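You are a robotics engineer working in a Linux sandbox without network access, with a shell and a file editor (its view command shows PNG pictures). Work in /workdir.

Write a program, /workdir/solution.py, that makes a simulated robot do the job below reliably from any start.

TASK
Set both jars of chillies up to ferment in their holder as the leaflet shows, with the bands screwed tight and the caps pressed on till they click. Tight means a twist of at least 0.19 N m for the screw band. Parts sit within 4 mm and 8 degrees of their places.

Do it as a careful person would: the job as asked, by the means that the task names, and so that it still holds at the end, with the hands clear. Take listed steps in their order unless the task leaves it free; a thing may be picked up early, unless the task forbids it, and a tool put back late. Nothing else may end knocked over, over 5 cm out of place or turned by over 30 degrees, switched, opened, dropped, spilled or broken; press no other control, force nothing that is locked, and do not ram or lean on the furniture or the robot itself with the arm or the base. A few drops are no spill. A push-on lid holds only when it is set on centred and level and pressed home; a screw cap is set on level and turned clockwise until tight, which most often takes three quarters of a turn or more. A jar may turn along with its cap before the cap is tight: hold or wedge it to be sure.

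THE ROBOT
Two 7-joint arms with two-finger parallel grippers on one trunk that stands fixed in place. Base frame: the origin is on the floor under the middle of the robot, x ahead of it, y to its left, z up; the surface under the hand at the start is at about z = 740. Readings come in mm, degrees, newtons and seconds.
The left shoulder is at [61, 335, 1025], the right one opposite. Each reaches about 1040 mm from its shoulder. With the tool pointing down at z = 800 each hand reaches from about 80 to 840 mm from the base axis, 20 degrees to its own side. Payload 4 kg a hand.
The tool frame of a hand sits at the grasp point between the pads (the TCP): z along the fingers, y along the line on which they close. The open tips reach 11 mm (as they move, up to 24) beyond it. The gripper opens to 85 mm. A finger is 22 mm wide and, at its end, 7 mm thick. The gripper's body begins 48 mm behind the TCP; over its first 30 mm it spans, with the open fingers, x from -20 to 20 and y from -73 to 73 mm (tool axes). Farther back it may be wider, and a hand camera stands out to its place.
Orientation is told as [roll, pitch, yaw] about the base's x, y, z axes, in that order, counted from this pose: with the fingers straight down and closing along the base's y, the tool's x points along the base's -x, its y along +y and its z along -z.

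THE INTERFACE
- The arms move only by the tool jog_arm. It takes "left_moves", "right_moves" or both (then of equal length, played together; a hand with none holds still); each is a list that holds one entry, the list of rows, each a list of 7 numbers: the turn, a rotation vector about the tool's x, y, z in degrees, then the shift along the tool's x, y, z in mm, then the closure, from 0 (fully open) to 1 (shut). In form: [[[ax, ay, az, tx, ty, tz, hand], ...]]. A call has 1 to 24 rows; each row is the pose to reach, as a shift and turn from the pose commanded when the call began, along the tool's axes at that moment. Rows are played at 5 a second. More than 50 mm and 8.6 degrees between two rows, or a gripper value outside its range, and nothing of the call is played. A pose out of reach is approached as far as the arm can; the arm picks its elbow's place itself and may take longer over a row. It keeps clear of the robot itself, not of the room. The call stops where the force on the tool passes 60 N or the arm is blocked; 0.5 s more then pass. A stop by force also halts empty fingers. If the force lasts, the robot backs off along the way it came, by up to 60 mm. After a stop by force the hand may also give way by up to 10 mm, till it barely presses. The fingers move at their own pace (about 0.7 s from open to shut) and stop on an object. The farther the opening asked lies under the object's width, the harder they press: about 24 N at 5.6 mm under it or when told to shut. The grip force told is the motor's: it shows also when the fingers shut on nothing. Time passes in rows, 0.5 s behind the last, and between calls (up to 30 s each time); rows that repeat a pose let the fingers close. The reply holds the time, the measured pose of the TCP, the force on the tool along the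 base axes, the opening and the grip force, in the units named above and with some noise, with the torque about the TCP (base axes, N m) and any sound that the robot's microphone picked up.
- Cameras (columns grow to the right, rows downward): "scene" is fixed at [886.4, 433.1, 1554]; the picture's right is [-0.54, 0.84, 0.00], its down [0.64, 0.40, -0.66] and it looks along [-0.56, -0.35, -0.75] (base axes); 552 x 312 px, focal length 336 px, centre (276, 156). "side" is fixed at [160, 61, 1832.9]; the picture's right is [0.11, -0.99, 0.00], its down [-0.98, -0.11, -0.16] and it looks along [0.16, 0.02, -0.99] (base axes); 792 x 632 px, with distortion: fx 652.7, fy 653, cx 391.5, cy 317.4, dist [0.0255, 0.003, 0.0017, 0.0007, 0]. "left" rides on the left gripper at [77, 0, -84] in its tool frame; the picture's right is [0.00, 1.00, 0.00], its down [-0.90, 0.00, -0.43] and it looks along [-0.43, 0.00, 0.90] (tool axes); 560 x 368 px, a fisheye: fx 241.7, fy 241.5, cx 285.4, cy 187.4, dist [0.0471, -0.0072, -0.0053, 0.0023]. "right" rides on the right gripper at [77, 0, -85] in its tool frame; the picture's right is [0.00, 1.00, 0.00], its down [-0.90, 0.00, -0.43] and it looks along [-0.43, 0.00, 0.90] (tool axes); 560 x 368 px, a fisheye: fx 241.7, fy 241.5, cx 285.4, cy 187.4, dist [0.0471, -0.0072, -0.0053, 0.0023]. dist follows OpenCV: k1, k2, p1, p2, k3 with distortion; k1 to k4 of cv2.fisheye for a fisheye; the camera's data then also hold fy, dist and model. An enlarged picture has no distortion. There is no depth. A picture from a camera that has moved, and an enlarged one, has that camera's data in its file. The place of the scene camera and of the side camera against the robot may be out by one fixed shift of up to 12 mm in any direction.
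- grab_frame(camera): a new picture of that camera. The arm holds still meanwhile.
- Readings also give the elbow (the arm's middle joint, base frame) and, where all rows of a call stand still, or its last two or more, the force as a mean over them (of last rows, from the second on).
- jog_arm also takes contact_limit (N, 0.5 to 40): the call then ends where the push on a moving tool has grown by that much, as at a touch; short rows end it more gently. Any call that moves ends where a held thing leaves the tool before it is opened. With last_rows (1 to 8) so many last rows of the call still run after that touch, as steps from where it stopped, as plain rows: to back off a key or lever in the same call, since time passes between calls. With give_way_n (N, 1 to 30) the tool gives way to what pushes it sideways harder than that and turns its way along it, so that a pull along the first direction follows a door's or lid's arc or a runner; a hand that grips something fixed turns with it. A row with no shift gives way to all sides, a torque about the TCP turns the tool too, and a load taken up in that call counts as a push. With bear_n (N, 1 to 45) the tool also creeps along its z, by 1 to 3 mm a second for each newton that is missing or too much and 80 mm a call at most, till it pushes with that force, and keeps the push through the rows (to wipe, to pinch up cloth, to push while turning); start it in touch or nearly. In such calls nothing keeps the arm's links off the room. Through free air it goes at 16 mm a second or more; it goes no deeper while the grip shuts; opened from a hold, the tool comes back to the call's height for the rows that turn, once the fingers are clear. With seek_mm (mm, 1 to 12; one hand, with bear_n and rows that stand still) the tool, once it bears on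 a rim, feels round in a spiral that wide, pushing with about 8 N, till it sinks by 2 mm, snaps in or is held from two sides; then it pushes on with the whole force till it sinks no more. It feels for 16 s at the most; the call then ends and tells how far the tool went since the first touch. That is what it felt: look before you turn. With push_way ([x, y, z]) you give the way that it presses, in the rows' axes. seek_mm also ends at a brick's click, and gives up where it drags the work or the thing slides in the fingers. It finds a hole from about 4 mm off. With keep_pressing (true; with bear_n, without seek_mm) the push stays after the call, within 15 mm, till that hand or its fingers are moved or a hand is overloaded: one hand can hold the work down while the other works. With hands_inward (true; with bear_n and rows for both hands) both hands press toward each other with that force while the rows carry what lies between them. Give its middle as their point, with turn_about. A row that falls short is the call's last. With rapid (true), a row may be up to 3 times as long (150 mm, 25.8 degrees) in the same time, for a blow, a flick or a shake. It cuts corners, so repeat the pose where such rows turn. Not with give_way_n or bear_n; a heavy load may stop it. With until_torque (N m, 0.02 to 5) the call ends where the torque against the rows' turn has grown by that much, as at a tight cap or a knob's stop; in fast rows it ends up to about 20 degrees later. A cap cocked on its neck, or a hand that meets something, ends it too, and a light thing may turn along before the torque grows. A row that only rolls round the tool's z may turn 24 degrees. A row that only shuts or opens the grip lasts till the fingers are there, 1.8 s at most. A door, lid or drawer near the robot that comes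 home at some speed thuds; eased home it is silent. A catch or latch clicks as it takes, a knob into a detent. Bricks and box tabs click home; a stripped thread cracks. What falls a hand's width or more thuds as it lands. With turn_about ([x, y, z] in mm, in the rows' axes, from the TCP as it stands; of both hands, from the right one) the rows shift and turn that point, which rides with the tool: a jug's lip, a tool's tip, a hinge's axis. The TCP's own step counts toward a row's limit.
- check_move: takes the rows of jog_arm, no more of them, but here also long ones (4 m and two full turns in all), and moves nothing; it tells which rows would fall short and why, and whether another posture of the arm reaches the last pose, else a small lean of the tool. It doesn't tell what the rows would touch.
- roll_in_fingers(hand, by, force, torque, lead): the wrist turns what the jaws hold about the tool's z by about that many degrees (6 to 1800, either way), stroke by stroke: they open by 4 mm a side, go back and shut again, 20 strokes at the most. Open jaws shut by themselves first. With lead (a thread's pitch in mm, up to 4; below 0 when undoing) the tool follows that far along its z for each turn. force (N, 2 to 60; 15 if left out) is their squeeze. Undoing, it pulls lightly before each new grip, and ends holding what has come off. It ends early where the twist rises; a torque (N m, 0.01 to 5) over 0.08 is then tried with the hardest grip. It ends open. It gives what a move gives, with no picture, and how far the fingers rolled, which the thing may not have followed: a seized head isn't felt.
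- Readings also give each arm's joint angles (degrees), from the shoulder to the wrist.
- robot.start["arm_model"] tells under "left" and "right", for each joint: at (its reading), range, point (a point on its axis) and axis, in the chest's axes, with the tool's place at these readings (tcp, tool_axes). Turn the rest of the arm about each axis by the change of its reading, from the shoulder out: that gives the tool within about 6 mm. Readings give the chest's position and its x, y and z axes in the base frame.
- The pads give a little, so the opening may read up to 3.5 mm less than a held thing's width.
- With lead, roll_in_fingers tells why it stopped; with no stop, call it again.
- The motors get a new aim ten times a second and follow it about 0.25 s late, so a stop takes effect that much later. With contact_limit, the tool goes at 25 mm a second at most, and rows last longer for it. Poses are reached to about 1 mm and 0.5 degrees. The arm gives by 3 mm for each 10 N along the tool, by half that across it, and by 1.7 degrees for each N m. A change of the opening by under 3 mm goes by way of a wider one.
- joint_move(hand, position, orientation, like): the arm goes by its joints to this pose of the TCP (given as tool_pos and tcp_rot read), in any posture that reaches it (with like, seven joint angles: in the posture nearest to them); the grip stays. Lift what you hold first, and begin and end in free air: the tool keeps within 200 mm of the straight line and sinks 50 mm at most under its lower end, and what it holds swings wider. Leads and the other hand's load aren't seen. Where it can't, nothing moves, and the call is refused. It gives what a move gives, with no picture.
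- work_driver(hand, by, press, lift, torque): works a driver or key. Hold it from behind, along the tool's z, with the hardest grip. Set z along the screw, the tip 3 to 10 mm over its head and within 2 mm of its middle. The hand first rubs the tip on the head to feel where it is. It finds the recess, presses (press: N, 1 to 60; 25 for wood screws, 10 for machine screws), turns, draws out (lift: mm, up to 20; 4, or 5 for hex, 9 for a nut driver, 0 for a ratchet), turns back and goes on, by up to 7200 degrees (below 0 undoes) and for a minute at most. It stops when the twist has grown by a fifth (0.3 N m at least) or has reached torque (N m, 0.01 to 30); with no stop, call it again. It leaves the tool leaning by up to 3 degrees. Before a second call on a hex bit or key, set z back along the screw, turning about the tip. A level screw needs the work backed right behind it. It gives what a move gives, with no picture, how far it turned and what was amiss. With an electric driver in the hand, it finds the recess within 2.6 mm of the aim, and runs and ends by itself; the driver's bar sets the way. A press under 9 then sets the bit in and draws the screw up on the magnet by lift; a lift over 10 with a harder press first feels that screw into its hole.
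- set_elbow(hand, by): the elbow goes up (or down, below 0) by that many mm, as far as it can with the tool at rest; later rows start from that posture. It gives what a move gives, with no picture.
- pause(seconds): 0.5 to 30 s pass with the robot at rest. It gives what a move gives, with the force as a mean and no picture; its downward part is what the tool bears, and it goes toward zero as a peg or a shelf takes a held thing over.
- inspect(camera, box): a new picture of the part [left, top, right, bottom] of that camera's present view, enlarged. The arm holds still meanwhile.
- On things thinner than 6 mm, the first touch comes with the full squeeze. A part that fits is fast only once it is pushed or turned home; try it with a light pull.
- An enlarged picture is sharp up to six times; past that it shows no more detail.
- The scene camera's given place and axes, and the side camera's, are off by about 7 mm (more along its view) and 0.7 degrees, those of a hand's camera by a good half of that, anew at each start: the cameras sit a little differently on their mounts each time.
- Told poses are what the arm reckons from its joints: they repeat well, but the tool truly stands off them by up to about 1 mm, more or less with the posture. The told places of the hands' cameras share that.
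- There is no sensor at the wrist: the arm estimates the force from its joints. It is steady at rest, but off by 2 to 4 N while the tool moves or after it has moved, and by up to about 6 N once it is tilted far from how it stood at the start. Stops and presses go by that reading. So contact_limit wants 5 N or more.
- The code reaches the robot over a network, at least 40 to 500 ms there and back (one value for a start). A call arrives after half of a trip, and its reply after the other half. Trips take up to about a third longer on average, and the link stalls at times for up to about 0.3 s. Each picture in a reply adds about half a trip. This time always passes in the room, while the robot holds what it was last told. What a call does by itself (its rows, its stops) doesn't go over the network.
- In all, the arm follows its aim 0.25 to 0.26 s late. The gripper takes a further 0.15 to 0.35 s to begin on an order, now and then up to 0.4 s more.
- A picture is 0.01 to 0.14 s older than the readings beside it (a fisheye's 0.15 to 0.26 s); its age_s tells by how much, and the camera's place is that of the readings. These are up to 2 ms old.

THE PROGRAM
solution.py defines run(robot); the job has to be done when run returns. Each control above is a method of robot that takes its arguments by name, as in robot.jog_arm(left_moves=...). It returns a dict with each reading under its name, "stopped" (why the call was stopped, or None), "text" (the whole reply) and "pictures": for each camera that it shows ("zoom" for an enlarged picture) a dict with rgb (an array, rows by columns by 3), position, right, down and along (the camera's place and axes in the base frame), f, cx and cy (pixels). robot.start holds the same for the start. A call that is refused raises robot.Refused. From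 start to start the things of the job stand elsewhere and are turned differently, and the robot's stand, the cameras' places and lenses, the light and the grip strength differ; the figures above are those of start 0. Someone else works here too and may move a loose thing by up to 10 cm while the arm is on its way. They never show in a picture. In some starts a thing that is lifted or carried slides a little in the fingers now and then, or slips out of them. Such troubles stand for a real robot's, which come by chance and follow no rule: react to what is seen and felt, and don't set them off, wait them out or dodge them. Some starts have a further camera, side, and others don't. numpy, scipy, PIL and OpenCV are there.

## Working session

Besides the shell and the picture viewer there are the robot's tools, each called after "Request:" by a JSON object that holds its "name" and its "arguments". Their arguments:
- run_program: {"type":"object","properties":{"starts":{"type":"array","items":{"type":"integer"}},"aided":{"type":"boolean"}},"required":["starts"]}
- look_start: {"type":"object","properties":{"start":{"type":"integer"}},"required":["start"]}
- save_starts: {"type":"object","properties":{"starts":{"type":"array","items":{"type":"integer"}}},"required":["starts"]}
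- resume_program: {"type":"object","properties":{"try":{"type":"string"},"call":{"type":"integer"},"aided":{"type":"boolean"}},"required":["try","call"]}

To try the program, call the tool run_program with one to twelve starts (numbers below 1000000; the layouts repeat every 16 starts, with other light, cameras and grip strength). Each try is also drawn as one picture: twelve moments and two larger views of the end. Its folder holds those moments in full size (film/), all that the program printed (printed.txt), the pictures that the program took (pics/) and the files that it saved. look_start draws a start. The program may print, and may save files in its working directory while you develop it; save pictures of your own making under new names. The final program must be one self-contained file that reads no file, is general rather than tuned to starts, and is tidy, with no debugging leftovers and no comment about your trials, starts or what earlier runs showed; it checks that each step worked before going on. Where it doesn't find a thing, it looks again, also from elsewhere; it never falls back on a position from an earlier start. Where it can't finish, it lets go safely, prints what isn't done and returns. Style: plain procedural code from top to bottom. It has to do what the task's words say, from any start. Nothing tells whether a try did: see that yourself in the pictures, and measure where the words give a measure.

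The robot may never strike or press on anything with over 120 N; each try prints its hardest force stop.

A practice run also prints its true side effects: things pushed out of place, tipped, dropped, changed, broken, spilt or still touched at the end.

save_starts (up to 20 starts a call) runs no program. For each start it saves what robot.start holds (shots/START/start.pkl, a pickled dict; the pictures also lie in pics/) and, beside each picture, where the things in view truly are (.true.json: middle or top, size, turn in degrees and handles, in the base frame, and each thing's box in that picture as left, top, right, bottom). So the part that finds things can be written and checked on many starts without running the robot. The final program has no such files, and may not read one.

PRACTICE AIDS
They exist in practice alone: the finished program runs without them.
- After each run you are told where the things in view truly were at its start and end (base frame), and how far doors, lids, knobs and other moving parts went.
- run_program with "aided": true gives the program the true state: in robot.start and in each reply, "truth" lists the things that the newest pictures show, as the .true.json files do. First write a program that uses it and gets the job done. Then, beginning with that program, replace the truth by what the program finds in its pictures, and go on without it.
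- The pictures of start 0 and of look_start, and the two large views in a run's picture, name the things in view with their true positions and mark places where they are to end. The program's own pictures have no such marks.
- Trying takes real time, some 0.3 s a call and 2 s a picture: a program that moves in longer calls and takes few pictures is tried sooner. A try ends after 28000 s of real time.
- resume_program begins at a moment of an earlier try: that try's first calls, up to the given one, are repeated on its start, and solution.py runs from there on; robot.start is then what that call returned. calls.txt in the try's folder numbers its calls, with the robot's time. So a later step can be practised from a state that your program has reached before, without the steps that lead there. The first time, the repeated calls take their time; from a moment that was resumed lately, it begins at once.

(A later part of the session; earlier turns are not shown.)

```bash
cd /workdir && cat dev/a_head.py; cat dev/c_arm.py
```

```text
"""Sets two jars of chillies up to ferment, as the leaflet shows.

All lengths are mm and all angles degrees, in the robot's base frame. Every part is a body of
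revolution: its pose is the centre of its foot (pos) and the direction from foot to top (axis).
"""
import cv2
import numpy as np
from scipy.optimize import least_squares
from scipy.spatial import cKDTree
from scipy.spatial.transform import Rotation

UP = np.array([0.0, 0.0, 1.0])
TABLE_Z, BOARD_Z, HOLDER_Z, POCKET_FLOOR_Z = 740.0, 750.0, 780.0, 762.0
HOLDER_HALF, POCKET_OFFSET, POCKET_RADIUS = (45.0, 105.0), 55.0, 30.0
# Scores of a fit: what will do for a part that is expected there, and what makes sure of one that is not.
GOOD_SCORE = .42
SURE_SCORES = {'red jar': .42, 'green jar': .42, 'weight': .68, 'lid': .7,
               'band': .68, 'cup': .68, 'bell': .58, 'cap': .72, 'overturned': .77}

# Colours as ranges of log(R/G), log(B/G) and brightness in a white-balanced picture.
COLOURS = {
    'blue': ((-.32, -.13), (.15, .35), (.15, 9)),
    'pale': ((-.11, .08), (-.14, .13), (.42, 9)),
    'black': ((-.16, .10), (-.10, .20), (0, .40)),
    'gold': ((-.10, .16), (-.70, -.28), (.25, 9)),
    'yellow': ((.03, .30), (-9, -.48), (.25, 9)),
    'orange': ((.23, .90), (-9, .02), (.25, 9)),
    'red': ((.35, 9), (-.45, .25), (.10, 9)),
    'green': ((-9, -.13), (-9, .05), (.08, 9)),
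}

# profile: the outer contour (r, z); rings: circular edges (r, z); walls: cylinder sides (r, z0, z1);
# solids: what hides edges (r0, r1, z0, z1); skin: (colour, r, z); spot: the telling face (colour, r0, r1, z);
# grip: the width there and the fingertips' height; seat: the height of its foot over the pocket's floor.
JAR = dict(profile=[(27, 0), (29.1, 3), (29.1, 80), (24.5, 100)], walls=[], solids=[(0, 29.1, 0, 70)],
           rings=[(29.2, 30), (29.2, 46), (25.5, 70), (21.5, 100)], colour_inside=[1, -1, 1, 1],
           grip=(58, 45), seat=0)
SHAPES = {
    'red jar': dict(JAR, tint='red tint', skin=[('red', 29.2, 38), ('red', 12, 70)], spot=('red', 0, 17, 78)),
    'green jar': dict(JAR, tint='green tint', skin=[('green', 29.2, 38), ('green', 12, 70)], spot=('green', 0, 17, 78)),
    'weight': dict(profile=[(19.1, 0), (20.5, 1.4), (20.5, 9), (7, 9), (7, 26)], walls=[(7, 9, 25)],
                   rings=[(20.5, 9), (20.5, 1.4), (6, 26), (7, 9)], solids=[(0, 20.5, 1.4, 9), (0, 7, 9, 25)],
                   skin=[('pale', 17, 9), ('pale', 3, 26)], spot=('pale', 0, 18, 9), grip=(14, 16), seat=70),
    'lid': dict(profile=[(21, 0), (24.4, 6), (24.4, 9), (10, 9), (10, 24)], walls=[(10, 9, 24)],
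                rings=[(24.4, 9), (24.4, 6), (10, 24), (10, 9)], solids=[(0, 24.4, 6, 9), (0, 10, 9, 24)],
                skin=[('pale', 20, 9), ('black', 6, 24)], spot=('black', 0, 9, 18), grip=(20, 12), seat=94),
    'grommet': dict(profile=[(10, 9), (10, 24)], walls=[(10, 9, 24)], rings=[(10, 24), (10, 9)],
                    solids=[(0, 10, 9, 24)], skin=[('black', 7, 24)]),
    'band': dict(profile=[(28.3, 0), (27.9, 16)], walls=[],
                 rings=[(27.85, 16), (19.8, 16), (28.3, 0)], solids=[(19.8, 27.9, 0, 16)],
                 skin=[('gold', 22.5, 16), ('gold', 25.5, 16)], spot=('gold', 21, 27, 16), grip=(56, 3), seat=96),
    'cup': dict(profile=[(4.7, 0), (4.7, 14), (11.7, 14), (16, 18.3), (16, 66)], walls=[(16, 18, 66), (4.7, 0, 12)],
                rings=[(15.9, 66), (14, 66), (4.05, 61), (16, 18.3), (11.7, 14), (4.6, 0)],
                solids=[(14, 16, 18.3, 66), (0, 11.7, 14, 18.3)],
                skin=[('pale', 15, 66), ('pale', 2, 61), ('pale', 4.7, 6)], spot=('ridge', 13.5, 16.5, 66),
                grip=(32, 44), seat=103),
    'bell': dict(profile=[(10.9, 0), (10.9, 36)], walls=[(10.9, 2, 33)],
                 rings=[(9.6, 36), (10.9, 1)], solids=[(0, 10.9, 1, 33), (0, 9.6, 0, 36)],
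                 skin=[('yellow', 6, 36), ('yellow', 10.9, 26)], spot=('yellow', 0, 9, 28), grip=(22, 24), seat=130),
    'cap': dict(profile=[(19.5, 0), (19, 12)], walls=[],
                rings=[(18.95, 12), (19.5, 0)], solids=[(0, 19, 0, 12)],
                skin=[('orange', 8, 12), ('orange', 16, 12)], spot=('orange', 0, 17, 12), grip=(39, 3), seat=160),
}
# A weight or lid that has fallen over rests on its rim at one of these tilts, and shows its underside.
OVERTURNED = {
    'weight': dict(SHAPES['weight'], tilts=(128, 90), grip=(41, 5), rings=[(20.5, 9), (20.5, 1.4), (19.1, 0), (6, 26)],
                   skin=[('pale', 12, 0), ('pale', 20.5, 5), ('pale', 7, 20)]),
    'lid': dict(SHAPES['lid'], tilts=(134,), grip=(49, 7.5), skin=[('pale', 12, 6), ('pale', 20, 3)],
                rings=[(24.4, 9), (24.4, 6), (19.9, 0), (17.9, 0), (4.8, 6)],
                solids=[(0, 24.4, 6, 9), (0, 10, 9, 24), (17.9, 19.9, 0, 6)]),
}
ON_EACH_JAR = ['weight', 'lid', 'band', 'cup', 'bell', 'cap']


class Mishap(Exception):
    """A step did not go as meant."""


class Elsewhere(Mishap):
    """A part has come to lie somewhere else, through no fault of the grasp that was chosen."""


# ---------------------------------------------------------------- geometry

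def turn(vector):
    return Rotation.from_rotvec(vector, degrees=True).as_matrix()


def unit(v):
    return v / np.maximum(np.linalg.norm(v, axis=-1, keepdims=True), 1e-12)


def heading(angle):
    return np.array([np.cos(np.radians(angle)), np.sin(np.radians(angle)), 0.0])


def bearing(v):
    return np.degrees(np.arctan2(v[1], v[0]))


def angle_between(a, b):
    return np.degrees(np.arctan2(np.linalg.norm(np.cross(a, b)), np.dot(a, b)))


def lean_to(axis):
    """The rotation vector that tips the vertical onto this axis."""
    return unit(np.cross(UP, axis)) * angle_between(UP, axis)


def circle(r, z, n):
    """Points on a circle about the z axis, and their tangents."""
    a = (np.arange(n) + .5) * 2 * np.pi / n
    return np.c_[r * np.cos(a), r * np.sin(a), np.full(n, z)], np.c_[-np.sin(a), np.cos(a), np.zeros(n)]


def shape_of(part):
    return (OVERTURNED if part.get('overturned') else SHAPES)[part['kind']]


def height(kind):
    return SHAPES[kind]['profile'][-1][1]


def radius(kind):
    return max(r for r, _ in SHAPES[kind]['profile'])


def middle(part):
    return part['pos'] + part['axis'] * height(part['kind']) / 2


def top(part):
    return part['pos'] + part['axis'] * height(part['kind'])


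def tilt(part):
    return angle_between(UP, part['axis'])


def surface(part):
    """Points all over the outside of a part."""
    profile = np.array(SHAPES[part['kind']]['profile'], float)
    rings = np.vstack([np.linspace(a, b, int(np.linalg.norm(b - a) / 7) + 2) for a, b in zip(profile, profile[1:])])
    return np.vstack([circle(r, z, 24)[0] for r, z in rings]) @ turn(lean_to(part['axis'])).T + part['pos']



# ---------------------------------------------------------------- the arms
# A hand's pose is (x, y, z, yaw, lean): fingers down, turned by yaw, then tipped by the rotation vector lean.

DOWN = np.diag([-1.0, 1.0, -1.0])
WRIST_LENGTH, WRIST_NEAR, WRIST_REACH, YAW_RANGE = 309.5, 280.0, 715.0, 158.0
UPPER_ARM, FOREARM, CAMERA_SIDE, CAMERA_BACK = 421.0, 314.5, 77.0, 84.5
EASY_POSTURE = [-20, 12, 0, 90, 0, 78, 0]


def pose_of(pos, yaw, lean=(0, 0, 0)):
    return np.r_[pos, yaw, lean].astype(float)


def frame_of(pose):
    return turn(pose[4:]) @ turn(pose[3] * UP) @ DOWN


def shifted(pose, shift):
    return np.r_[pose[:3] + shift, pose[3:]]


def pose_from(pos, frame, near_yaw):
    lean = lean_to(-frame[:, 2])
    yaw = bearing((turn(lean).T @ frame @ DOWN)[:, 0])
    return pose_of(pos, yaw + 360 * round((near_yaw - yaw) / 360), lean)


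def easy_yaw(arm, pos):
    """The yaw at which the last joint is in the middle of its range."""
    return bearing(pos - arm['shoulder']) - 180


def possible_yaw(arm, pos, yaw):
    easy = easy_yaw(arm, pos)
    return easy + np.clip((yaw - easy + 180) % 360 - 180, -YAW_RANGE, YAW_RANGE)


def span(arm, points):
    return np.linalg.norm((points - arm['shoulder'])[..., :2], axis=-1)


def wrist_offset(arm, pose):
    return pose[:3] - WRIST_LENGTH * frame_of(pose)[:, 2] - arm['shoulder']


def within_reach(arm, pose):
    """The pose, drawn towards the shoulder on its level as far as the arm's length needs."""
    offset = wrist_offset(arm, pose)
    excess = np.hypot(*offset[:2]) - np.sqrt(WRIST_REACH ** 2 - offset[2] ** 2)
    return shifted(pose, -max(excess, 0) * heading(bearing(offset)))


def fingertip(width):
    """How far the fingertips reach beyond the TCP at this opening."""
    return np.sqrt(55 ** 2 - (width / 2 - 7) ** 2) - 31.1


def note(arm, reply, near_yaw):
    side = arm['side']
    frame = Rotation.from_euler('xyz', reply[side + '_tcp_rot'], degrees=True).as_matrix() @ DOWN
    arm.update(pose=pose_from(reply[side + '_tool_pos'], frame, near_yaw),
               width=reply[side + '_gripper_width'], joints=reply[side + '_joint angles'])


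def new_arm(robot, side):
    start, camera = robot.start, robot.start['pictures'][side]
    pos = np.array(start[side + '_tool_pos'], float)
    arm = dict(robot=robot, side=side, sign=1 if side == 'left' else -1, camera=camera, opening=85, held=None,
               mount=np.zeros(6), white=np.full(3, 200.0), parked=False, adrift=False, clicked=False)
    arm['shoulder'] = np.array([61.0, 335.0 * arm['sign'], 1025.0])
    last_joint = start[side + '_joint angles'][6] * np.sign(start['arm_model'][side]['axis'][6][2])
    note(arm, start, easy_yaw(arm, pos) + last_joint)
    frame = frame_of(arm['pose'])
    arm.update(goal=arm['pose'], grasp=arm['pose'], eye=(camera['position'] - pos) @ frame,
               view=np.array([camera['right'], camera['down'], camera['along']]) @ frame)
    return arm


def path(start, waypoints, step=45, swing=8.3):
    """Poses through the waypoints in even steps, pausing for one step at each corner."""
    poses = []
    for end in waypoints:
        change = end - start
        n = max(np.linalg.norm(change[:3]) / step, (abs(change[3]) + np.linalg.norm(change[4:])) / swing)
        if n > 1e-3:
            poses += poses[-1:] + list(np.linspace(start, end, int(np.ceil(n)) + 1)[1:])
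        start = end
    return poses or [start]


def rows_for(arm, poses):
    """The rows of a call; their turns go on past half a revolution."""
    frame, rows = frame_of(arm['goal']), []
    for pose in poses:
        spin = Rotation.from_matrix(frame.T @ frame_of(pose)).as_rotvec(degrees=True)
        if rows and np.linalg.norm(spin - rows[-1][:3]) > 180:
            spin -= 360 * unit(spin)
        rows.append([*spin, *((pose - arm['goal'])[:3] @ frame), 1 - arm['opening'] / 85])
    return {arm['side'] + '_moves': [np.array(rows).tolist()]}


def reachable(arm, waypoints):
    poses = path(arm['goal'], waypoints)
    poses = [poses[int(i)] for i in np.linspace(0, len(poses) - 1, min(24, len(poses)))]
    return 'every row is in reach' in arm['robot'].check_move(**rows_for(arm, poses))['text']


def move(arm, *waypoints, step=45, swing=8.3, hold=0, rough=False, **options):
    """Goes through the waypoints and returns the last reply; only a rough move may fall short of them.

    Options are those of jog_arm.
    """
    poses = path(arm['goal'], waypoints, step, swing)
    poses += poses[-1:] * hold
    arm['parked'] = False
    while poses:
        batch, poses, before = poses[:24], poses[24:], arm['goal']
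        reply = arm['robot'].jog_arm(**rows_for(arm, batch), **options)
        arm['goal'] = batch[-1]
        note(arm, reply, (before[3] + batch[-1][3]) / 2)
        error, stopped = arm['pose'] - arm['goal'], reply['stopped'] or ''
        arm['clicked'] |= 'snap' in reply['text']
        if stopped or 'bear_n' in options or np.linalg.norm(error[:3]) > 3:
            arm.update(goal=arm['pose'], adrift=True)
        elif np.linalg.norm((arm['goal'] - before)[:3]) > 20 and not poses:
            arm.update(goal=arm['goal'] + (1 if arm['adrift'] else .3) * error, adrift=False)
        if arm['held'] and arm['width'] < shape_of(arm['held'])['grip'][0] - 7:
            kind, arm['held'] = arm['held']['kind'], None
            raise Elsewhere(f'the {kind} slipped out of the fingers')
        if 'left the tool' in stopped:
            return move(arm, *waypoints, step=step, swing=swing, hold=hold, rough=rough, **options)
        if stopped and not options:
            passed = [before] + batch[:np.argmin([np.abs(pose - arm['pose']).sum() for pose in batch])]
            move(arm, passed[-3:][0], rough=True, contact_limit=30)
            raise Mishap(f"the {arm['side']} arm {stopped}")
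        fell_short = 'out of reach' in reply['text'] and np.linalg.norm(error[:3]) > 4 and 'bear_n' not in options
        if fell_short and not rough:
            raise Mishap(f"the {arm['side']} arm fell short")
        if stopped or fell_short:
            break
    return reply


def raised(arm, pose, level):
    """The pose lifted to this level, if it is lower."""
    return within_reach(arm, shifted(pose, max(level - pose[2], 0) * UP))


def set_fingers(arm, opening):
    arm['opening'] = min(opening, 85)
    move(arm, hold=1)


def carried(arm, pose=None):
    """The held part in the base frame, with the hand as it stands or at the given pose."""
    pose, held = arm['pose'] if pose is None else pose, arm['held']
    return dict(held, pos=pose[:3] + frame_of(pose) @ held['pos'], axis=frame_of(pose) @ held['axis'])


def in_hand(arm, part):
    frame = frame_of(arm['pose'])
    return dict(part, pos=(part['pos'] - arm['pose'][:3]) @ frame, axis=part['axis'] @ frame)


def snapshot(arm, point, half):
    """An enlarged picture from the hand of what lies within half (mm) of the point, with the fingers masked."""
    camera, pos, frame = arm['camera'], arm['pose'][:3], frame_of(arm['pose'])
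    ray = arm['view'] @ ((point - pos) @ frame - arm['eye'])
    centre = [camera['cx'], camera['cy']] + unit(ray[:2]) * camera['f'] * np.radians(angle_between(UP, ray)) * 1.01
    extent, size = max(camera['f'] * np.arctan(half / np.linalg.norm(ray)), 48), np.array(camera['rgb'].shape[1::-1])
    centre = np.clip(centre, 20, size - 20)
    box = np.r_[np.maximum(centre - extent, 0), np.minimum(centre + extent, size)].astype(int).tolist()
    raw = arm['robot'].inspect(camera=arm['side'], box=box)['pictures']['zoom']
    pic = remounted(prepare(raw, arm['white']), arm['mount'])
    inner, tip = arm['width'] / 2 - 1, fingertip(arm['width'])
    for side in (-1, 1):
        for half_width, thickness, end in ((12, 16, tip + 1), (20, 40, tip - 30)):
            corners = [[x, side * y, z] for x in (-half_width, half_width) for y in (inner, inner + thickness)
                       for z in (end, -60)]
            hide(pic, corners @ frame.T + pos)
    return pic


def view_pose(arm, point, yaw, length, slant):
    """A pose from which the camera sees the point at this length, so many degrees off the vertical."""
    yaw, slant = possible_yaw(arm, point, yaw), np.radians(slant)
    shift = (CAMERA_SIDE - length * np.sin(slant)) * heading(yaw) + (length * np.cos(slant) - CAMERA_BACK) * UP
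    return within_reach(arm, pose_of(point + shift, yaw))


# ---------------------------------------------------------------- keeping clear

def stacked(world):
    return [part for stack in world['stacks'] for part in stack['parts']]


def obstacles(world, but=None):
    """Points (x, y, z, wanted clearance) on everything that stands around, but for one part."""
    parts = [part for part in world['loose'] if not (but and overlap(part, but))] + stacked(world)
    holder = on_holder(world['holder'], plan_grid((0, 0), HOLDER_HALF, 5).reshape(-1, 3))
    return np.vstack([world['fixtures'], with_margin(holder, 5)] + [with_margin(surface(part), 7) for part in parts])


def room(cloud, pose, opening, width, load=None):
    """The hand's least distance from the points, as a share of the clearance that each wants.

    The fingers sweep from the opening to the width; load holds the points of a held part in the tool frame.
    """
    x, y, z = ((cloud[:, :3] - pose[:3]) @ frame_of(pose)).T
    y, tip, outer = np.abs(y), fingertip(width), opening / 2
    blocks = [(np.abs(x) - 11, width / 2 - y, y - outer - 7, z - tip),
              (np.abs(x) - 9, width / 2 - y, y - outer - 13, z - tip + 7),
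              (np.abs(x) - 16, y - outer - 24, z - tip + 36),
              (np.abs(x) - 20, y - 73, z + 45),
              (np.hypot(x, y) - 48, z + 72),
              (np.abs(x - 60) - 42, y - 28, z + 66)]
    if load is not None:
        blocks.append((load[:, 0].min() - x, x - load[:, 0].max(), y - load[:, 1].max(), z - load[:, 2].max()))
    return (np.min([np.max(block, 0) for block in blocks], 0) / cloud[:, 3]).min()


def elbow_offset(arm, pose):
    """Where the elbow goes for this pose: the arm swings towards the plane that holds the hand's axis."""
    offset, back = wrist_offset(arm, pose), .15 * UP - frame_of(pose)[:, 2]
    length, way = np.linalg.norm(offset), unit(offset)
    along = np.clip((UPPER_ARM ** 2 - FOREARM ** 2 + length ** 2) / (2 * length), -UPPER_ARM, UPPER_ARM)
    return along * way + np.sqrt(UPPER_ARM ** 2 - along ** 2) * unit(back - (back @ way) * way)


def strain(arm, world, pose):
    """0 while wrist and elbow keep near the board; 1 or more if they swing far past its ends, or cannot reach."""
    ends = world['board'][np.abs(world['board'][:, 1]) > .7]
    wrist, elbow = wrist_offset(arm, pose), elbow_offset(arm, pose)
    wrist_out, elbow_out = ((ends[:, :2] @ (arm['shoulder'] + at)[:2] - ends[:, 2]).max() for at in (wrist, elbow))
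    in_reach = WRIST_NEAR < np.linalg.norm(wrist) < WRIST_REACH + 10
    return max(wrist_out - 100, elbow_out - 55, 0) / 70 if in_reach else 1


def route(arm, world, pose):
    """Waypoints up, across and down to the pose, on the lowest level where hand and load are clear."""
    start, cloud = arm['goal'], obstacles(world) + [0, 0, 0, 12]
    load = surface(arm['held']) if arm['held'] else None
    width = arm['width'] if arm['held'] else max(arm['width'], arm['opening'])
    for z in max(start[2], pose[2]) + np.arange(0, 260, 13):
        a, b = raised(arm, start, z), raised(arm, pose, z)
        if z > 1080 or all(room(cloud, between, width, 0, load) > 1 for between in path(a, [b], 20, 12)):
            break
    return [a, b, pose]


def travel(arm, world, pose):
    move(arm, *route(arm, world, pose), step=35 if arm['held'] else 45, hold=2)


def wound_up(arm, limit):
    """Whether the upper arm has turned so far that the elbow swings wide and the shoulder nears its end."""
    return abs(arm['joints'][2]) > limit


def unwind(arm):
    """Takes up the easy posture where the hand is."""
    place = arm['goal'][:3]
    easy = easy_yaw(arm, place)
    try:
        note(arm, arm['robot'].joint_move(hand=arm['side'], position=place.tolist(), like=EASY_POSTURE,
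                                          orientation=[0, 0, float((easy + 180) % 360 - 180)]), easy)
        arm.update(goal=arm['pose'], adrift=True)
    except arm['robot'].Refused as trouble:
        print(f"The {arm['side']} arm keeps its posture: {trouble}")


def park(arm):
    """Takes the hand out of the other's way; the arm is unwound before its elbow can swing out over the table's end."""
    if not arm['parked']:
        for aside in (np.clip(arm['sign'] * arm['goal'][1], 320, 470), 470):
            place, goal = np.array([430.0, aside * arm['sign'], 1080]), arm['goal']
            easy = easy_yaw(arm, place)
            move(arm, raised(arm, goal, 1040), pose_of(place, np.clip(goal[3], easy - 120, easy + 120)), rough=True)
            if aside < 470 and wound_up(arm, 45) or wound_up(arm, 60):
                unwind(arm)
        arm['parked'] = True


def make_way(arms, arm):
    for other in arms:
        if other is not arm or wound_up(arm, 60):
            park(other)
```

```bash
cd /workdir && ls runs/043_start215/pics | grep png | awk -F_ '$1>=438 && $1<=470' | tr '\n' ' '; echo; awk '$1>=440 && $1<=466' runs/043_start215/calls.txt | cut -c1-330; cat dev/tiles.py; cat dev/rp.py | head -50
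```

```text
439_zoom.png 442_zoom.png 443_zoom.png 446_zoom.png 453_zoom.png 454_zoom.png 463_zoom.png 465_zoom.png 467_zoom.png 470_zoom.png 
440 768.5 s inspect
441 770.6 s jog_arm
442 772.2 s jog_arm
443 777.8 s jog_arm
444 778.1 s inspect
445 778.7 s inspect
446 779.2 s inspect
447 779.7 s inspect
448 782.5 s jog_arm
449 782.7 s inspect
450 783.2 s inspect
451 789.0 s jog_arm
452 789.3 s inspect
453 789.9 s inspect
454 795.6 s jog_arm
455 795.9 s inspect
456 796.4 s inspect
457 797.6 s jog_arm
458 798.3 s check_move
459 802.9 s jog_arm
460 803.1 s inspect
461 803.6 s inspect
462 804.8 s check_move
463 806.5 s jog_arm
464 806.8 s inspect
465 809.0 s jog_arm
466 810.8 s jog_arm
import glob,cv2,numpy as np,os,sys
run,lo,n=sys.argv[1],int(sys.argv[2]),int(sys.argv[3]); S=int(sys.argv[4]) if len(sys.argv)>4 else 200; C=1400//S
f=[p for p in sorted(glob.glob('/workdir/runs/%s/pics/*_zoom.png'%run),key=lambda p:int(os.path.basename(p).split('_')[0])) if int(os.path.basename(p).split('_')[0])>=lo][:n]
T=[]
for p in f:
    im=cv2.imread(p); s=S/max(im.shape[:2]); im=cv2.resize(im,None,fx=s,fy=s,interpolation=cv2.INTER_AREA); c=np.zeros((S,S,3),np.uint8); c[:im.shape[0],:im.shape[1]]=im[:S,:S]
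    cv2.putText(c,os.path.basename(p).split('_')[0],(3,15),0,.5,(0,0,255),2); T.append(c)
while len(T)%C: T.append(T[0]*0)
cv2.imwrite(sys.argv[5] if len(sys.argv)>5 else '/tmp/m.png',np.vstack([np.hstack(T[i:i+C]) for i in range(0,len(T),C)]))
# offline replay of snapshots
import sys,pickle,json,glob,time,os
import numpy as np, cv2
np.set_printoptions(precision=2,suppress=True,linewidth=200)
exec(''.join(open('/workdir/dev/'+f).read() for f in ('a_head.py','b_vis.py','c_arm.py','d_task.py')))
sys.path.insert(0,'/workdir/dev'); from mont import mont
def raw(f):
    j=json.load(open(f[:-4]+'.json')); j['rgb']=cv2.imread(f)[:,:,::-1].copy(); return j
_S={}
def snaps(d):
    d=d if '/' in d else '/workdir/runs/'+d
    if d not in _S:
        L=[]
        with open(d+'/snaps.pkl','rb') as f:
            while 1:
                try: L.append(pickle.load(f))
                except EOFError: break
        F=sorted(glob.glob(d+'/pics/*zoom.png'), key=lambda f:int(os.path.basename(f).split('_')[0]))
        for s in L: s['file']=F[s['n']-1]; s['run']=os.path.basename(d)
        _S[d]=L
    return _S[d]
def at(d,call): return [s for s in snaps(d) if s['call']==call][0]
class Fake:
    def __init__(s,r): s.r=r
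    def inspect(s,**k): return {'pictures':{'zoom':s.r}}
def getpic(s):
    r=raw(s['file']); arm=dict(s['arm'],robot=Fake(r),camera=dict(cx=280,cy=180,f=240,rgb=np.zeros((368,560,3))))
    p=snapshot(arm,*s['args'][:2]); p['rgb']=r['rgb']; return p
def kindof(n): return n[:-11]+' jar' if n.endswith('jar') else n.split()[-1]
def truths(s,kind=None): return [dict(t,kind=kindof(t['name'])) for t in s['truth'] if kindof(t['name']) in SHAPES and kind in (None,kindof(t['name']))]
def tpart(t): return dict(kind=t['kind'],pos=np.array(t['centre'])-height(t['kind'])/2*UP,axis=UP)
def draw(pic,part,im=None,col=(0,255,0),rad=12):
    im=pic['rgb'].copy() if im is None else im
    for u in project(pic,match(pic,part,1)[0]): cv2.circle(im,tuple((u*16).round().astype(int)),rad,col,-1,cv2.LINE_AA,4)
    return im
def state(d,call): return pickle.load(open('/workdir/runs/%s/state_%d.pkl'%(d,call),'rb'))
def show(items,out='/tmp/m.png',cols=4,size=320):
    S=[at(d,c) for d,c in items]; mont([s['file'] for s in S],out,cols,size,['%s %d %s'%(s['run'],s['call'],s['by']) for s in S])
```

```bash
cd /workdir && grep -n "^def " dev/b_vis.py | tr '\n' ' '; sed -n '/^def fit(/,/^def slide/p' dev/b_vis.py; sed -n '/^def fit_on_ground/,/^def detect/p' dev/b_vis.py
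```

```text
3:def remounted(pic, mount): 8:def prepare(raw, white): 18:def project(pic, points): 23:def hide(pic, points): 28:def sample(image, uv, border=cv2.BORDER_CONSTANT): 33:def unmasked(pic, points): 37:def layer(pic, name): 54:def plan_grid(centre, half, step): 59:def from_above(pic, image, grid, z): 64:def across(pic, points, tangents): 71:def contrast(difference, sense): 75:def find_edges(pic, points, tangents, image, sense, reach): 95:def in_sight(shape, points, eye): 104:def outline(pic, part): 128:def pixels_per_mm(pic, part): 132:def match(pic, part, reach): 138:def slide(pic, part, reach): 149:def rate(pic, part): 167:def fit(pics, part, reach=3.0, slack=(30, 10, 20)): 193:def peaks(response, grid, allowed): 199:def face_spots(pic, face, grid, allowed): 210:def ground(board, points): 215:def hover_gap(board, part): 221:def settled(board, part, eye): 227:def resting_poses(board, kind, spot, lying): 245:def fit_on_ground(pic, world, guess): 255:def best_of(parts): 259:def open_ground(world, grid): 269:def detect(pic, world, kind, grid, lying=False): 279:def distance(a, b): 283:def overlap(a, b): 287:def beside(points, part, margin): 294:def disc(size): 298:def regions(mask, grid): 304:def on_holder(holder, points): 309:def off_holder(holder, points, margin): 314:def fit_holder(pics, holder, reach, mount_free=False): 346:def seek_holder(pic): 360:def shared_view(pics, colour, grid): 367:def find_board(pics, grid): 380:def find_leaflet(pics, grid, holder): 395:def find_fixtures(pics, grid, world): 411:def with_margin(points, margin): 415:def red_side(pic, holder): def fit(pics, part, reach=3.0, slack=(30, 10, 20)):
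    """Moves a part onto its edges in the pictures; slack is how far it may go sideways, up and in tilt."""
    first, part = part, dict(part)
    stiffness = np.square(3 / np.array([slack[0], slack[0], slack[1]] + [np.radians(slack[2])] * 3))
    for near in [r for r in (8, 5.5, 4, 3, 2, 1.3, .8, .5, .4) if r <= reach]:
        rows, gaps, weights, scales = [], [], [], []
        for pic in pics:
            points, pixels, edges, normal, weight = match(pic, part, near)
            c = (points - pic['eye']) @ pic['axes'].T
            pull = np.c_[normal, -(normal * c[:, :2]).sum(1) / c[:, 2]] * (pic['f'] / c[:, 2:]) @ pic['axes']
            rows.append(np.c_[pull, np.cross(points - part['pos'], pull)])
            gaps.append(((edges - project(pic, points)) * normal).sum(1))
            weights.append(weight)
            scales.append(np.full(len(weight), max(.7, pixels / 3)))
        rows, gaps, weights, scales = (np.concatenate(a) for a in (rows, gaps, weights, scales))
        strayed = np.r_[part['pos'] - first['pos'], np.cross(first['axis'], part['axis'])]
        x = np.zeros(6)
        for _ in range(5):
            w = weights / (1 + ((rows @ x - gaps) / scales) ** 2) / scales ** 2
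            weighted = rows.T * w
            x = np.linalg.solve(weighted @ rows + np.diag(stiffness), weighted @ gaps - stiffness * strayed)
        part.update(pos=part['pos'] + x[:3], axis=turn(np.degrees(x[3:])) @ part['axis'])
    edges, colours = np.mean([rate(pic, part) for pic in pics], 0)
    return dict(part, edges=edges, colours=colours, score=edges * (.5 + .5 * colours))


def peaks(response, grid, allowed):
    """The places of the grid, best first, where the response is higher than all around."""
    crest = allowed & (response == cv2.dilate(response, np.ones((15, 15))))
    return grid[crest][np.argsort(-response[crest])]


def face_spots(pic, face, grid, allowed):
    """Places, best first, where the picture shows this face of a part."""
    colour, r0, r1, z = face
    step = grid[0, 1, 0] - grid[0, 0, 0]
    r = np.hypot(*np.mgrid[-20:21, -20:21]) * step
    inside, around = (r >= r0) & (r <= r1), (r > r1 + 3) & (r < r1 + 8) | (r < r0 - 3)
    plane = from_above(pic, layer(pic, colour), grid, BOARD_Z - 3 + z)
    response = cv2.filter2D(plane, -1, inside / inside.sum() - around / around.sum())
    return peaks(response, grid, allowed & (response > .2))[:10] + (BOARD_Z - 3 + z) * UP


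def ground(board, points):
    """The height of the board or the table under these points."""
    return np.where((points[..., :2] @ board[:, :2].T < board[:, 2]).all(-1), BOARD_Z, TABLE_Z)


def hover_gap(board, part):
    """How far the part floats above the ground; negative if it sinks in."""
    points = surface(part)
    return (points[:, 2] - ground(board - [0, 0, 3], points)).min()


def settled(board, part, eye):
    """The part moved along the line of sight until it rests on the ground."""
    ray = middle(part) - eye
    return dict(part, pos=part['pos'] - ray * hover_gap(board, part) / ray[2])


def resting_poses(board, kind, spot, lying):
    """The ways a part seen at this spot may rest: upright, tipped off the edge of the board, or lying."""
    if lying and kind in OVERTURNED:
        axes = [turn(t * heading(way)) @ UP for t in OVERTURNED[kind]['tilts'] for way in range(0, 360, 20)]
        return [dict(kind=kind, pos=spot - 5 * axis, axis=axis, overturned=True) for axis in axes]
    axes = [heading(way) for way in range(0, 360, 30)] if lying else [UP]
    if kind == 'bell':
        axes += [heading(way) for way in range(0, 180, 30)]
    elif kind != 'cup':
        outside = board[:, :2] @ spot[:2] - board[:, 2]
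        ways = [np.r_[edge[:2], 0] for edge, d in zip(board, outside) if -15 < d < radius(kind) + 15]
        ways += [unit(sum(ways))] if len(ways) > 1 else []
        tilts = (11, 17) if 'jar' in kind else (13, 21, 29)
        axes += [unit(UP + way * np.tan(np.radians(t))) for way in ways for t in tilts]
    return [dict(kind=kind, pos=spot - axis * (SHAPES[kind]['spot'][3] if axis[2] else height(kind) / 2), axis=axis)
            for axis in axes]


def fit_on_ground(pic, world, guess):
    """The fit of a part that rests on the ground near the guess; it counts less if it floats, and not in the holder."""
    board, tipped = world['board'], tilt(guess) > 4
    part = settled(board, slide(pic, settled(board, guess, pic['eye']), 12), pic['eye'])
    part = fit([pic], part, 3, (30, 3, 8 if tipped else 3))
    part['score'] -= min(.15, .025 * max(0, abs(hover_gap(board, part)) - 2)) + .03 * tipped
    part['score'] *= off_holder(world['holder'], surface(part), -7).all()
    return part


def best_of(parts):
    return max(parts, key=lambda part: part['score'])


def open_ground(world, grid):
    """Where loose parts can be: on or beside the board, but not on the holder or the leaflet."""
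    board, leaflet = world['board'], world['leaflet']
    allowed = ((grid[..., :2] @ board[:, :2].T - board[:, 2]).max(-1) < 150) & off_holder(world['holder'], grid, 0)
    if leaflet:
        depth, across_it = grid @ heading(leaflet['way']), grid @ heading(leaflet['way'] + 90)
        allowed &= (depth < leaflet['foot']) | (across_it < leaflet['ends'][0]) | (across_it > leaflet['ends'][1])
    return allowed


def detect(pic, world, kind, grid, lying=False):
    """Whatever looks like a part of this kind on the ground, either standing or lying."""
    face, allowed = ('pale', 0, 13, 16) if lying else SHAPES[kind]['spot'], open_ground(world, grid)
    if lying and kind in OVERTURNED:
        face = ('pale', 0, 19, 21)
        allowed &= cKDTree(world['fixtures'][:, :2]).query(grid[..., :2], distance_upper_bound=15)[0] > 15
    return [best_of([fit_on_ground(pic, world, guess) for guess in resting_poses(world['board'], kind, spot, lying)])
            for spot in face_spots(pic, face, grid, allowed)]


def distance(a, b):
    return np.linalg.norm((middle(a) - middle(b))[:2])


def overlap(a, b):
    return distance(a, b) < max(.7 * (radius(a['kind']) + radius(b['kind'])), 21)


def beside(points, part, margin):
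    """Which points lie, seen from above, at least this far from the part."""
    return cKDTree(surface(part)[:, :2]).query(points[..., :2], distance_upper_bound=margin)[0] > margin


# ---------------------------------------------------------------- holder, board and leaflet

def disc(size):
    return cv2.getStructuringElement(cv2.MORPH_ELLIPSE, (size, size))


def regions(mask, grid):
    """The contours (x, y) of a mask's regions, largest first."""
    contours = cv2.findContours(mask.astype(np.uint8), cv2.RETR_EXTERNAL, cv2.CHAIN_APPROX_NONE)[0]
    return [grid[c[:, 0, 1], c[:, 0, 0], :2].astype(np.float32) for c in sorted(contours, key=cv2.contourArea)[::-1]]


def on_holder(holder, points):
    """Points given from the middle of the holder's top, in the base frame."""
    return np.asarray(points, float) @ turn(holder[2] * UP).T + [holder[0], holder[1], HOLDER_Z]


def off_holder(holder, points, margin):
    local = (points - on_holder(holder, [0, 0, 0])) @ turn(holder[2] * UP)
    return (np.abs(local[..., :2]) - HOLDER_HALF).max(-1) > margin


def fit_holder(pics, holder, reach, mount_free=False):
    """Fits the holder to edges within reach (pixels), and if asked the camera's mounting error too.

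    Returns that error, the holder's (x, y, yaw), and the share of its visible outline that lies on edges.
    """
    along, curves = np.linspace(-.93, .93, 30)[:, None], []
    for side in (-1, 1):
        rim, tangents = circle(POCKET_RADIUS, 0, 48)
        curves.append((rim + [0, side * POCKET_OFFSET, 0], tangents))
        for out, way, (a, b) in ((0, 90, HOLDER_HALF), (90, 0, HOLDER_HALF[::-1])):
            curves.append((side * a * heading(out) + along * b * heading(way), heading(way) + 0 * along))
    points, tangents = np.vstack([c[0] for c in curves]), np.vstack([c[1] for c in curves])
    stiffness = np.r_[2, 2, 2, 20, 20, 20] * (1 if mount_free else 1e3)
    x = np.r_[np.zeros(6), holder]
    for near in [r for r in (24, 16, 10, 6, 3, 2) if r <= reach]:
        found = [find_edges(remounted(pic, x), on_holder(x[6:], points), tangents @ turn(x[8] * UP).T,
                            pic['image'], None, near) for pic in pics]

        def gaps(x):
            return np.concatenate([((project(remounted(pic, x), on_holder(x[6:], points)) - edges) * normal).sum(1)
                                   for pic, (edges, normal, _) in zip(pics, found)])

        def cost(x):
            r = weights * gaps(x) / scale
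            return np.r_[np.sign(r) * scale * np.sqrt(np.log1p(r * r)), x[:6] * stiffness]

        weights, scale = np.concatenate([f[2] for f in found]), max(1, near / 3)
        x = least_squares(cost, x).x
    shown = np.concatenate([unmasked(remounted(pic, x), on_holder(x[6:], points)) for pic in pics])
    return x[:6], x[6:], np.mean((np.abs(gaps(x)) < 1.5) & (weights > .3)) / max(shown.mean(), .3)


def seek_holder(pic):
    """The (x, y, yaw) of the holder, a white block of known size, wherever it is in the picture; None if nowhere."""
    grid, window = plan_grid(pic['eye'], (450, 450), 3), plan_grid((0, 0), (129, 129), 3)
    plane, shown = (from_above(pic, image, grid, HOLDER_Z) for image in (pic['image'].min(2), 1.0))
    plane += (1 - shown) * plane.sum() / shown.sum()
    fits = []
    for yaw in range(-45, 46, 5):
        inside, near = (~off_holder([0, 0, yaw], window, margin) for margin in (0, 12))
        response = cv2.filter2D(plane, -1, inside / inside.sum() - (near & ~inside) / (near & ~inside).sum())
        fits += [fit_holder([pic], [x, y, yaw], 24) for x, y, _ in peaks(response, grid, True)[:3]]
    _, holder, quality = max(fits, key=lambda found: found[2])
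    return holder if quality > .7 else None


def shared_view(pics, colour, grid):
    """Where every picture that covers a place of the board's level shows this colour."""
    seen = np.array([from_above(pic, 1.0, grid, BOARD_Z - 1) > .99 for pic in pics])
    shows = np.array([from_above(pic, layer(pic, colour), grid, BOARD_Z - 1) > .5 for pic in pics])
    return seen.any(0) & (shows | ~seen).all(0), (shows & seen).any(0)


def find_board(pics, grid):
    """The blue board's four edges, each as its outward normal (x, y) and its offset."""
    blue = cv2.morphologyEx(np.uint8(shared_view(pics, 'blue', grid)[1]), cv2.MORPH_OPEN, disc(7))
    contour = regions(cv2.morphologyEx(blue, cv2.MORPH_CLOSE, disc(7)), grid)[0]
    corners, edges = cv2.boxPoints(cv2.minAreaRect(contour)), []
    for a, b in zip(corners, np.roll(corners, 1, 0)):
        normal = unit((a + b) / 2 - corners.mean(0))
        dx, dy, x, y = cv2.fitLine(contour[(a - contour) @ normal < 15], cv2.DIST_L1, 0, .01, .01)[:, 0]
        normal = np.array([dy, -dx]) * np.sign(np.dot([dy, -dx], normal))
        edges.append([*normal, normal @ [x, y] + 1])
    return np.array(edges, float)


def find_leaflet(pics, grid, holder):
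    """The standing leaflet's foot: the way it faces from the holder, its offset that way, and its two ends."""
    pale = shared_view(pics, 'pale', grid)[0] & (grid[..., 0] > holder[0] + HOLDER_HALF[0] + 20)
    pale = cv2.morphologyEx(cv2.morphologyEx(np.uint8(pale), cv2.MORPH_OPEN, disc(5)), cv2.MORPH_CLOSE, disc(9))
    sheets = [contour for contour in regions(pale, grid) if cv2.contourArea(contour) > 8000]
    if not sheets:
        return None
    contour = min(sheets, key=lambda c: np.linalg.norm(c - holder[:2], axis=1).min())
    depths = {way: contour @ heading(way)[:2] for way in range(-45, 46)}
    lines = [(way, depths[way].min() + d) for way in depths for d in range(2, 60, 2)]
    way, foot = max(lines, key=lambda line: (np.abs(depths[line[0]] - line[1]) < 3).sum())
    along = contour[np.abs(depths[way] - foot) < 6] @ heading(way + 90)[:2]
    return dict(way=way, foot=foot - 2, ends=(along.min() - 15, along.max() + 15))


def find_fixtures(pics, grid, world):
    """Points (x, y, z, wanted clearance) on the low white things around, and on the leaflet."""
    front, leaflet = world['board'][np.argmin(world['board'][:, 0])], world['leaflet']
    pale = shared_view(pics, 'pale', grid)[0] & open_ground(world, grid) & off_holder(world['holder'], grid, 14)
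    pale &= grid[..., :2] @ front[:2] < front[2]
    for part in world['loose']:
        pale &= beside(grid, part, 12)
    pale = cv2.morphologyEx(np.uint8(pale), cv2.MORPH_OPEN, disc(5))
    fixtures = [with_margin(grid[::2, ::2][pale[::2, ::2] > 0] + (BOARD_Z + 17) * UP, 5)]
    if leaflet:
        s, z = (a.reshape(-1, 1) for a in np.mgrid[leaflet['ends'][0]:leaflet['ends'][1] + 5:10, 0:271:10])
        wall = s * heading(leaflet['way'] + 90) + (leaflet['foot'] + .33 * z) * heading(leaflet['way'])
        fixtures.append(with_margin(wall + (TABLE_Z + z) * UP, 16))
    return np.vstack(fixtures)


def with_margin(points, margin):
    return np.c_[points, np.full(len(points), margin)]


def red_side(pic, holder):
    """From -1 to 1: whether the labels on the holder's front put the red jar on the right or the left."""
    y, z = np.meshgrid(np.arange(35, 76, 2), np.arange(-20, -9, 2))
    votes = 0
    for side in (-1, 1):
        uv = project(pic, on_holder(holder, np.dstack([0 * y - HOLDER_HALF[0], side * y, z])))
        votes += side * (sample(layer(pic, 'red'), uv) - sample(layer(pic, 'green'), uv)).mean() / 2
    return votes

def fit_on_ground(pic, world, guess):
    """The fit of a part that rests on the ground near the guess; it counts less if it floats, and not in the holder."""
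    board, tipped = world['board'], tilt(guess) > 4
    part = settled(board, slide(pic, settled(board, guess, pic['eye']), 12), pic['eye'])
    part = fit([pic], part, 3, (30, 3, 8 if tipped else 3))
    part['score'] -= min(.15, .025 * max(0, abs(hover_gap(board, part)) - 2)) + .03 * tipped
    part['score'] *= off_holder(world['holder'], surface(part), -7).all()
    return part


def best_of(parts):
    return max(parts, key=lambda part: part['score'])


def open_ground(world, grid):
    """Where loose parts can be: on or beside the board, but not on the holder or the leaflet."""
    board, leaflet = world['board'], world['leaflet']
    allowed = ((grid[..., :2] @ board[:, :2].T - board[:, 2]).max(-1) < 150) & off_holder(world['holder'], grid, 0)
    if leaflet:
        depth, across_it = grid @ heading(leaflet['way']), grid @ heading(leaflet['way'] + 90)
        allowed &= (depth < leaflet['foot']) | (across_it < leaflet['ends'][0]) | (across_it > leaflet['ends'][1])
    return allowed


def detect(pic, world, kind, grid, lying=False):
```

```bash
cd /workdir && python3 dev/tiles.py 043_start215 400 24 230 /tmp/m215.png; ls runs/043_start215/pics | grep png | sort -n | awk -F_ '$1>=400 && $1<=455' | tr '\n' ' '; echo; awk '$1>=395 && $1<=442' runs/043_start215/calls.txt | tr '\n' ';' | cut -c1-1500
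```

```text
401_zoom.png 407_zoom.png 408_zoom.png 415_zoom.png 420_zoom.png 421_zoom.png 424_zoom.png 430_zoom.png 431_zoom.png 439_zoom.png 442_zoom.png 443_zoom.png 446_zoom.png 453_zoom.png 454_zoom.png 
395 689.0 s inspect;396 689.7 s check_move;397 691.5 s jog_arm;398 691.7 s inspect;399 693.9 s jog_arm;400 696.2 s jog_arm;401 697.4 s jog_arm;402 703.0 s jog_arm;403 704.3 s jog_arm;404 704.6 s inspect;405 705.3 s inspect;406 707.5 s jog_arm;407 708.6 s jog_arm;408 710.6 s jog_arm;409 712.2 s jog_arm;410 713.8 s jog_arm;411 715.3 s jog_arm;412 716.7 s jog_arm;413 718.9 s jog_arm;414 719.2 s inspect;415 723.0 s jog_arm;416 723.2 s inspect;417 728.7 s jog_arm;418 729.0 s inspect;419 730.2 s jog_arm;420 732.0 s jog_arm;421 732.2 s inspect;422 732.7 s inspect;423 735.1 s jog_arm;424 735.4 s inspect;425 736.0 s inspect;426 736.5 s inspect;427 737.7 s jog_arm;428 739.0 s jog_arm;429 743.3 s jog_arm;430 743.6 s inspect;431 744.1 s inspect;432 747.0 s jog_arm;433 752.6 s joint_move;434 754.9 s jog_arm;435 759.3 s jog_arm;436 759.5 s inspect;437 765.3 s jog_arm;438 765.6 s inspect;439 768.2 s jog_arm;440 768.5 s inspect;441 770.6 s jog_arm;442 772.2 s jog_arm;
```

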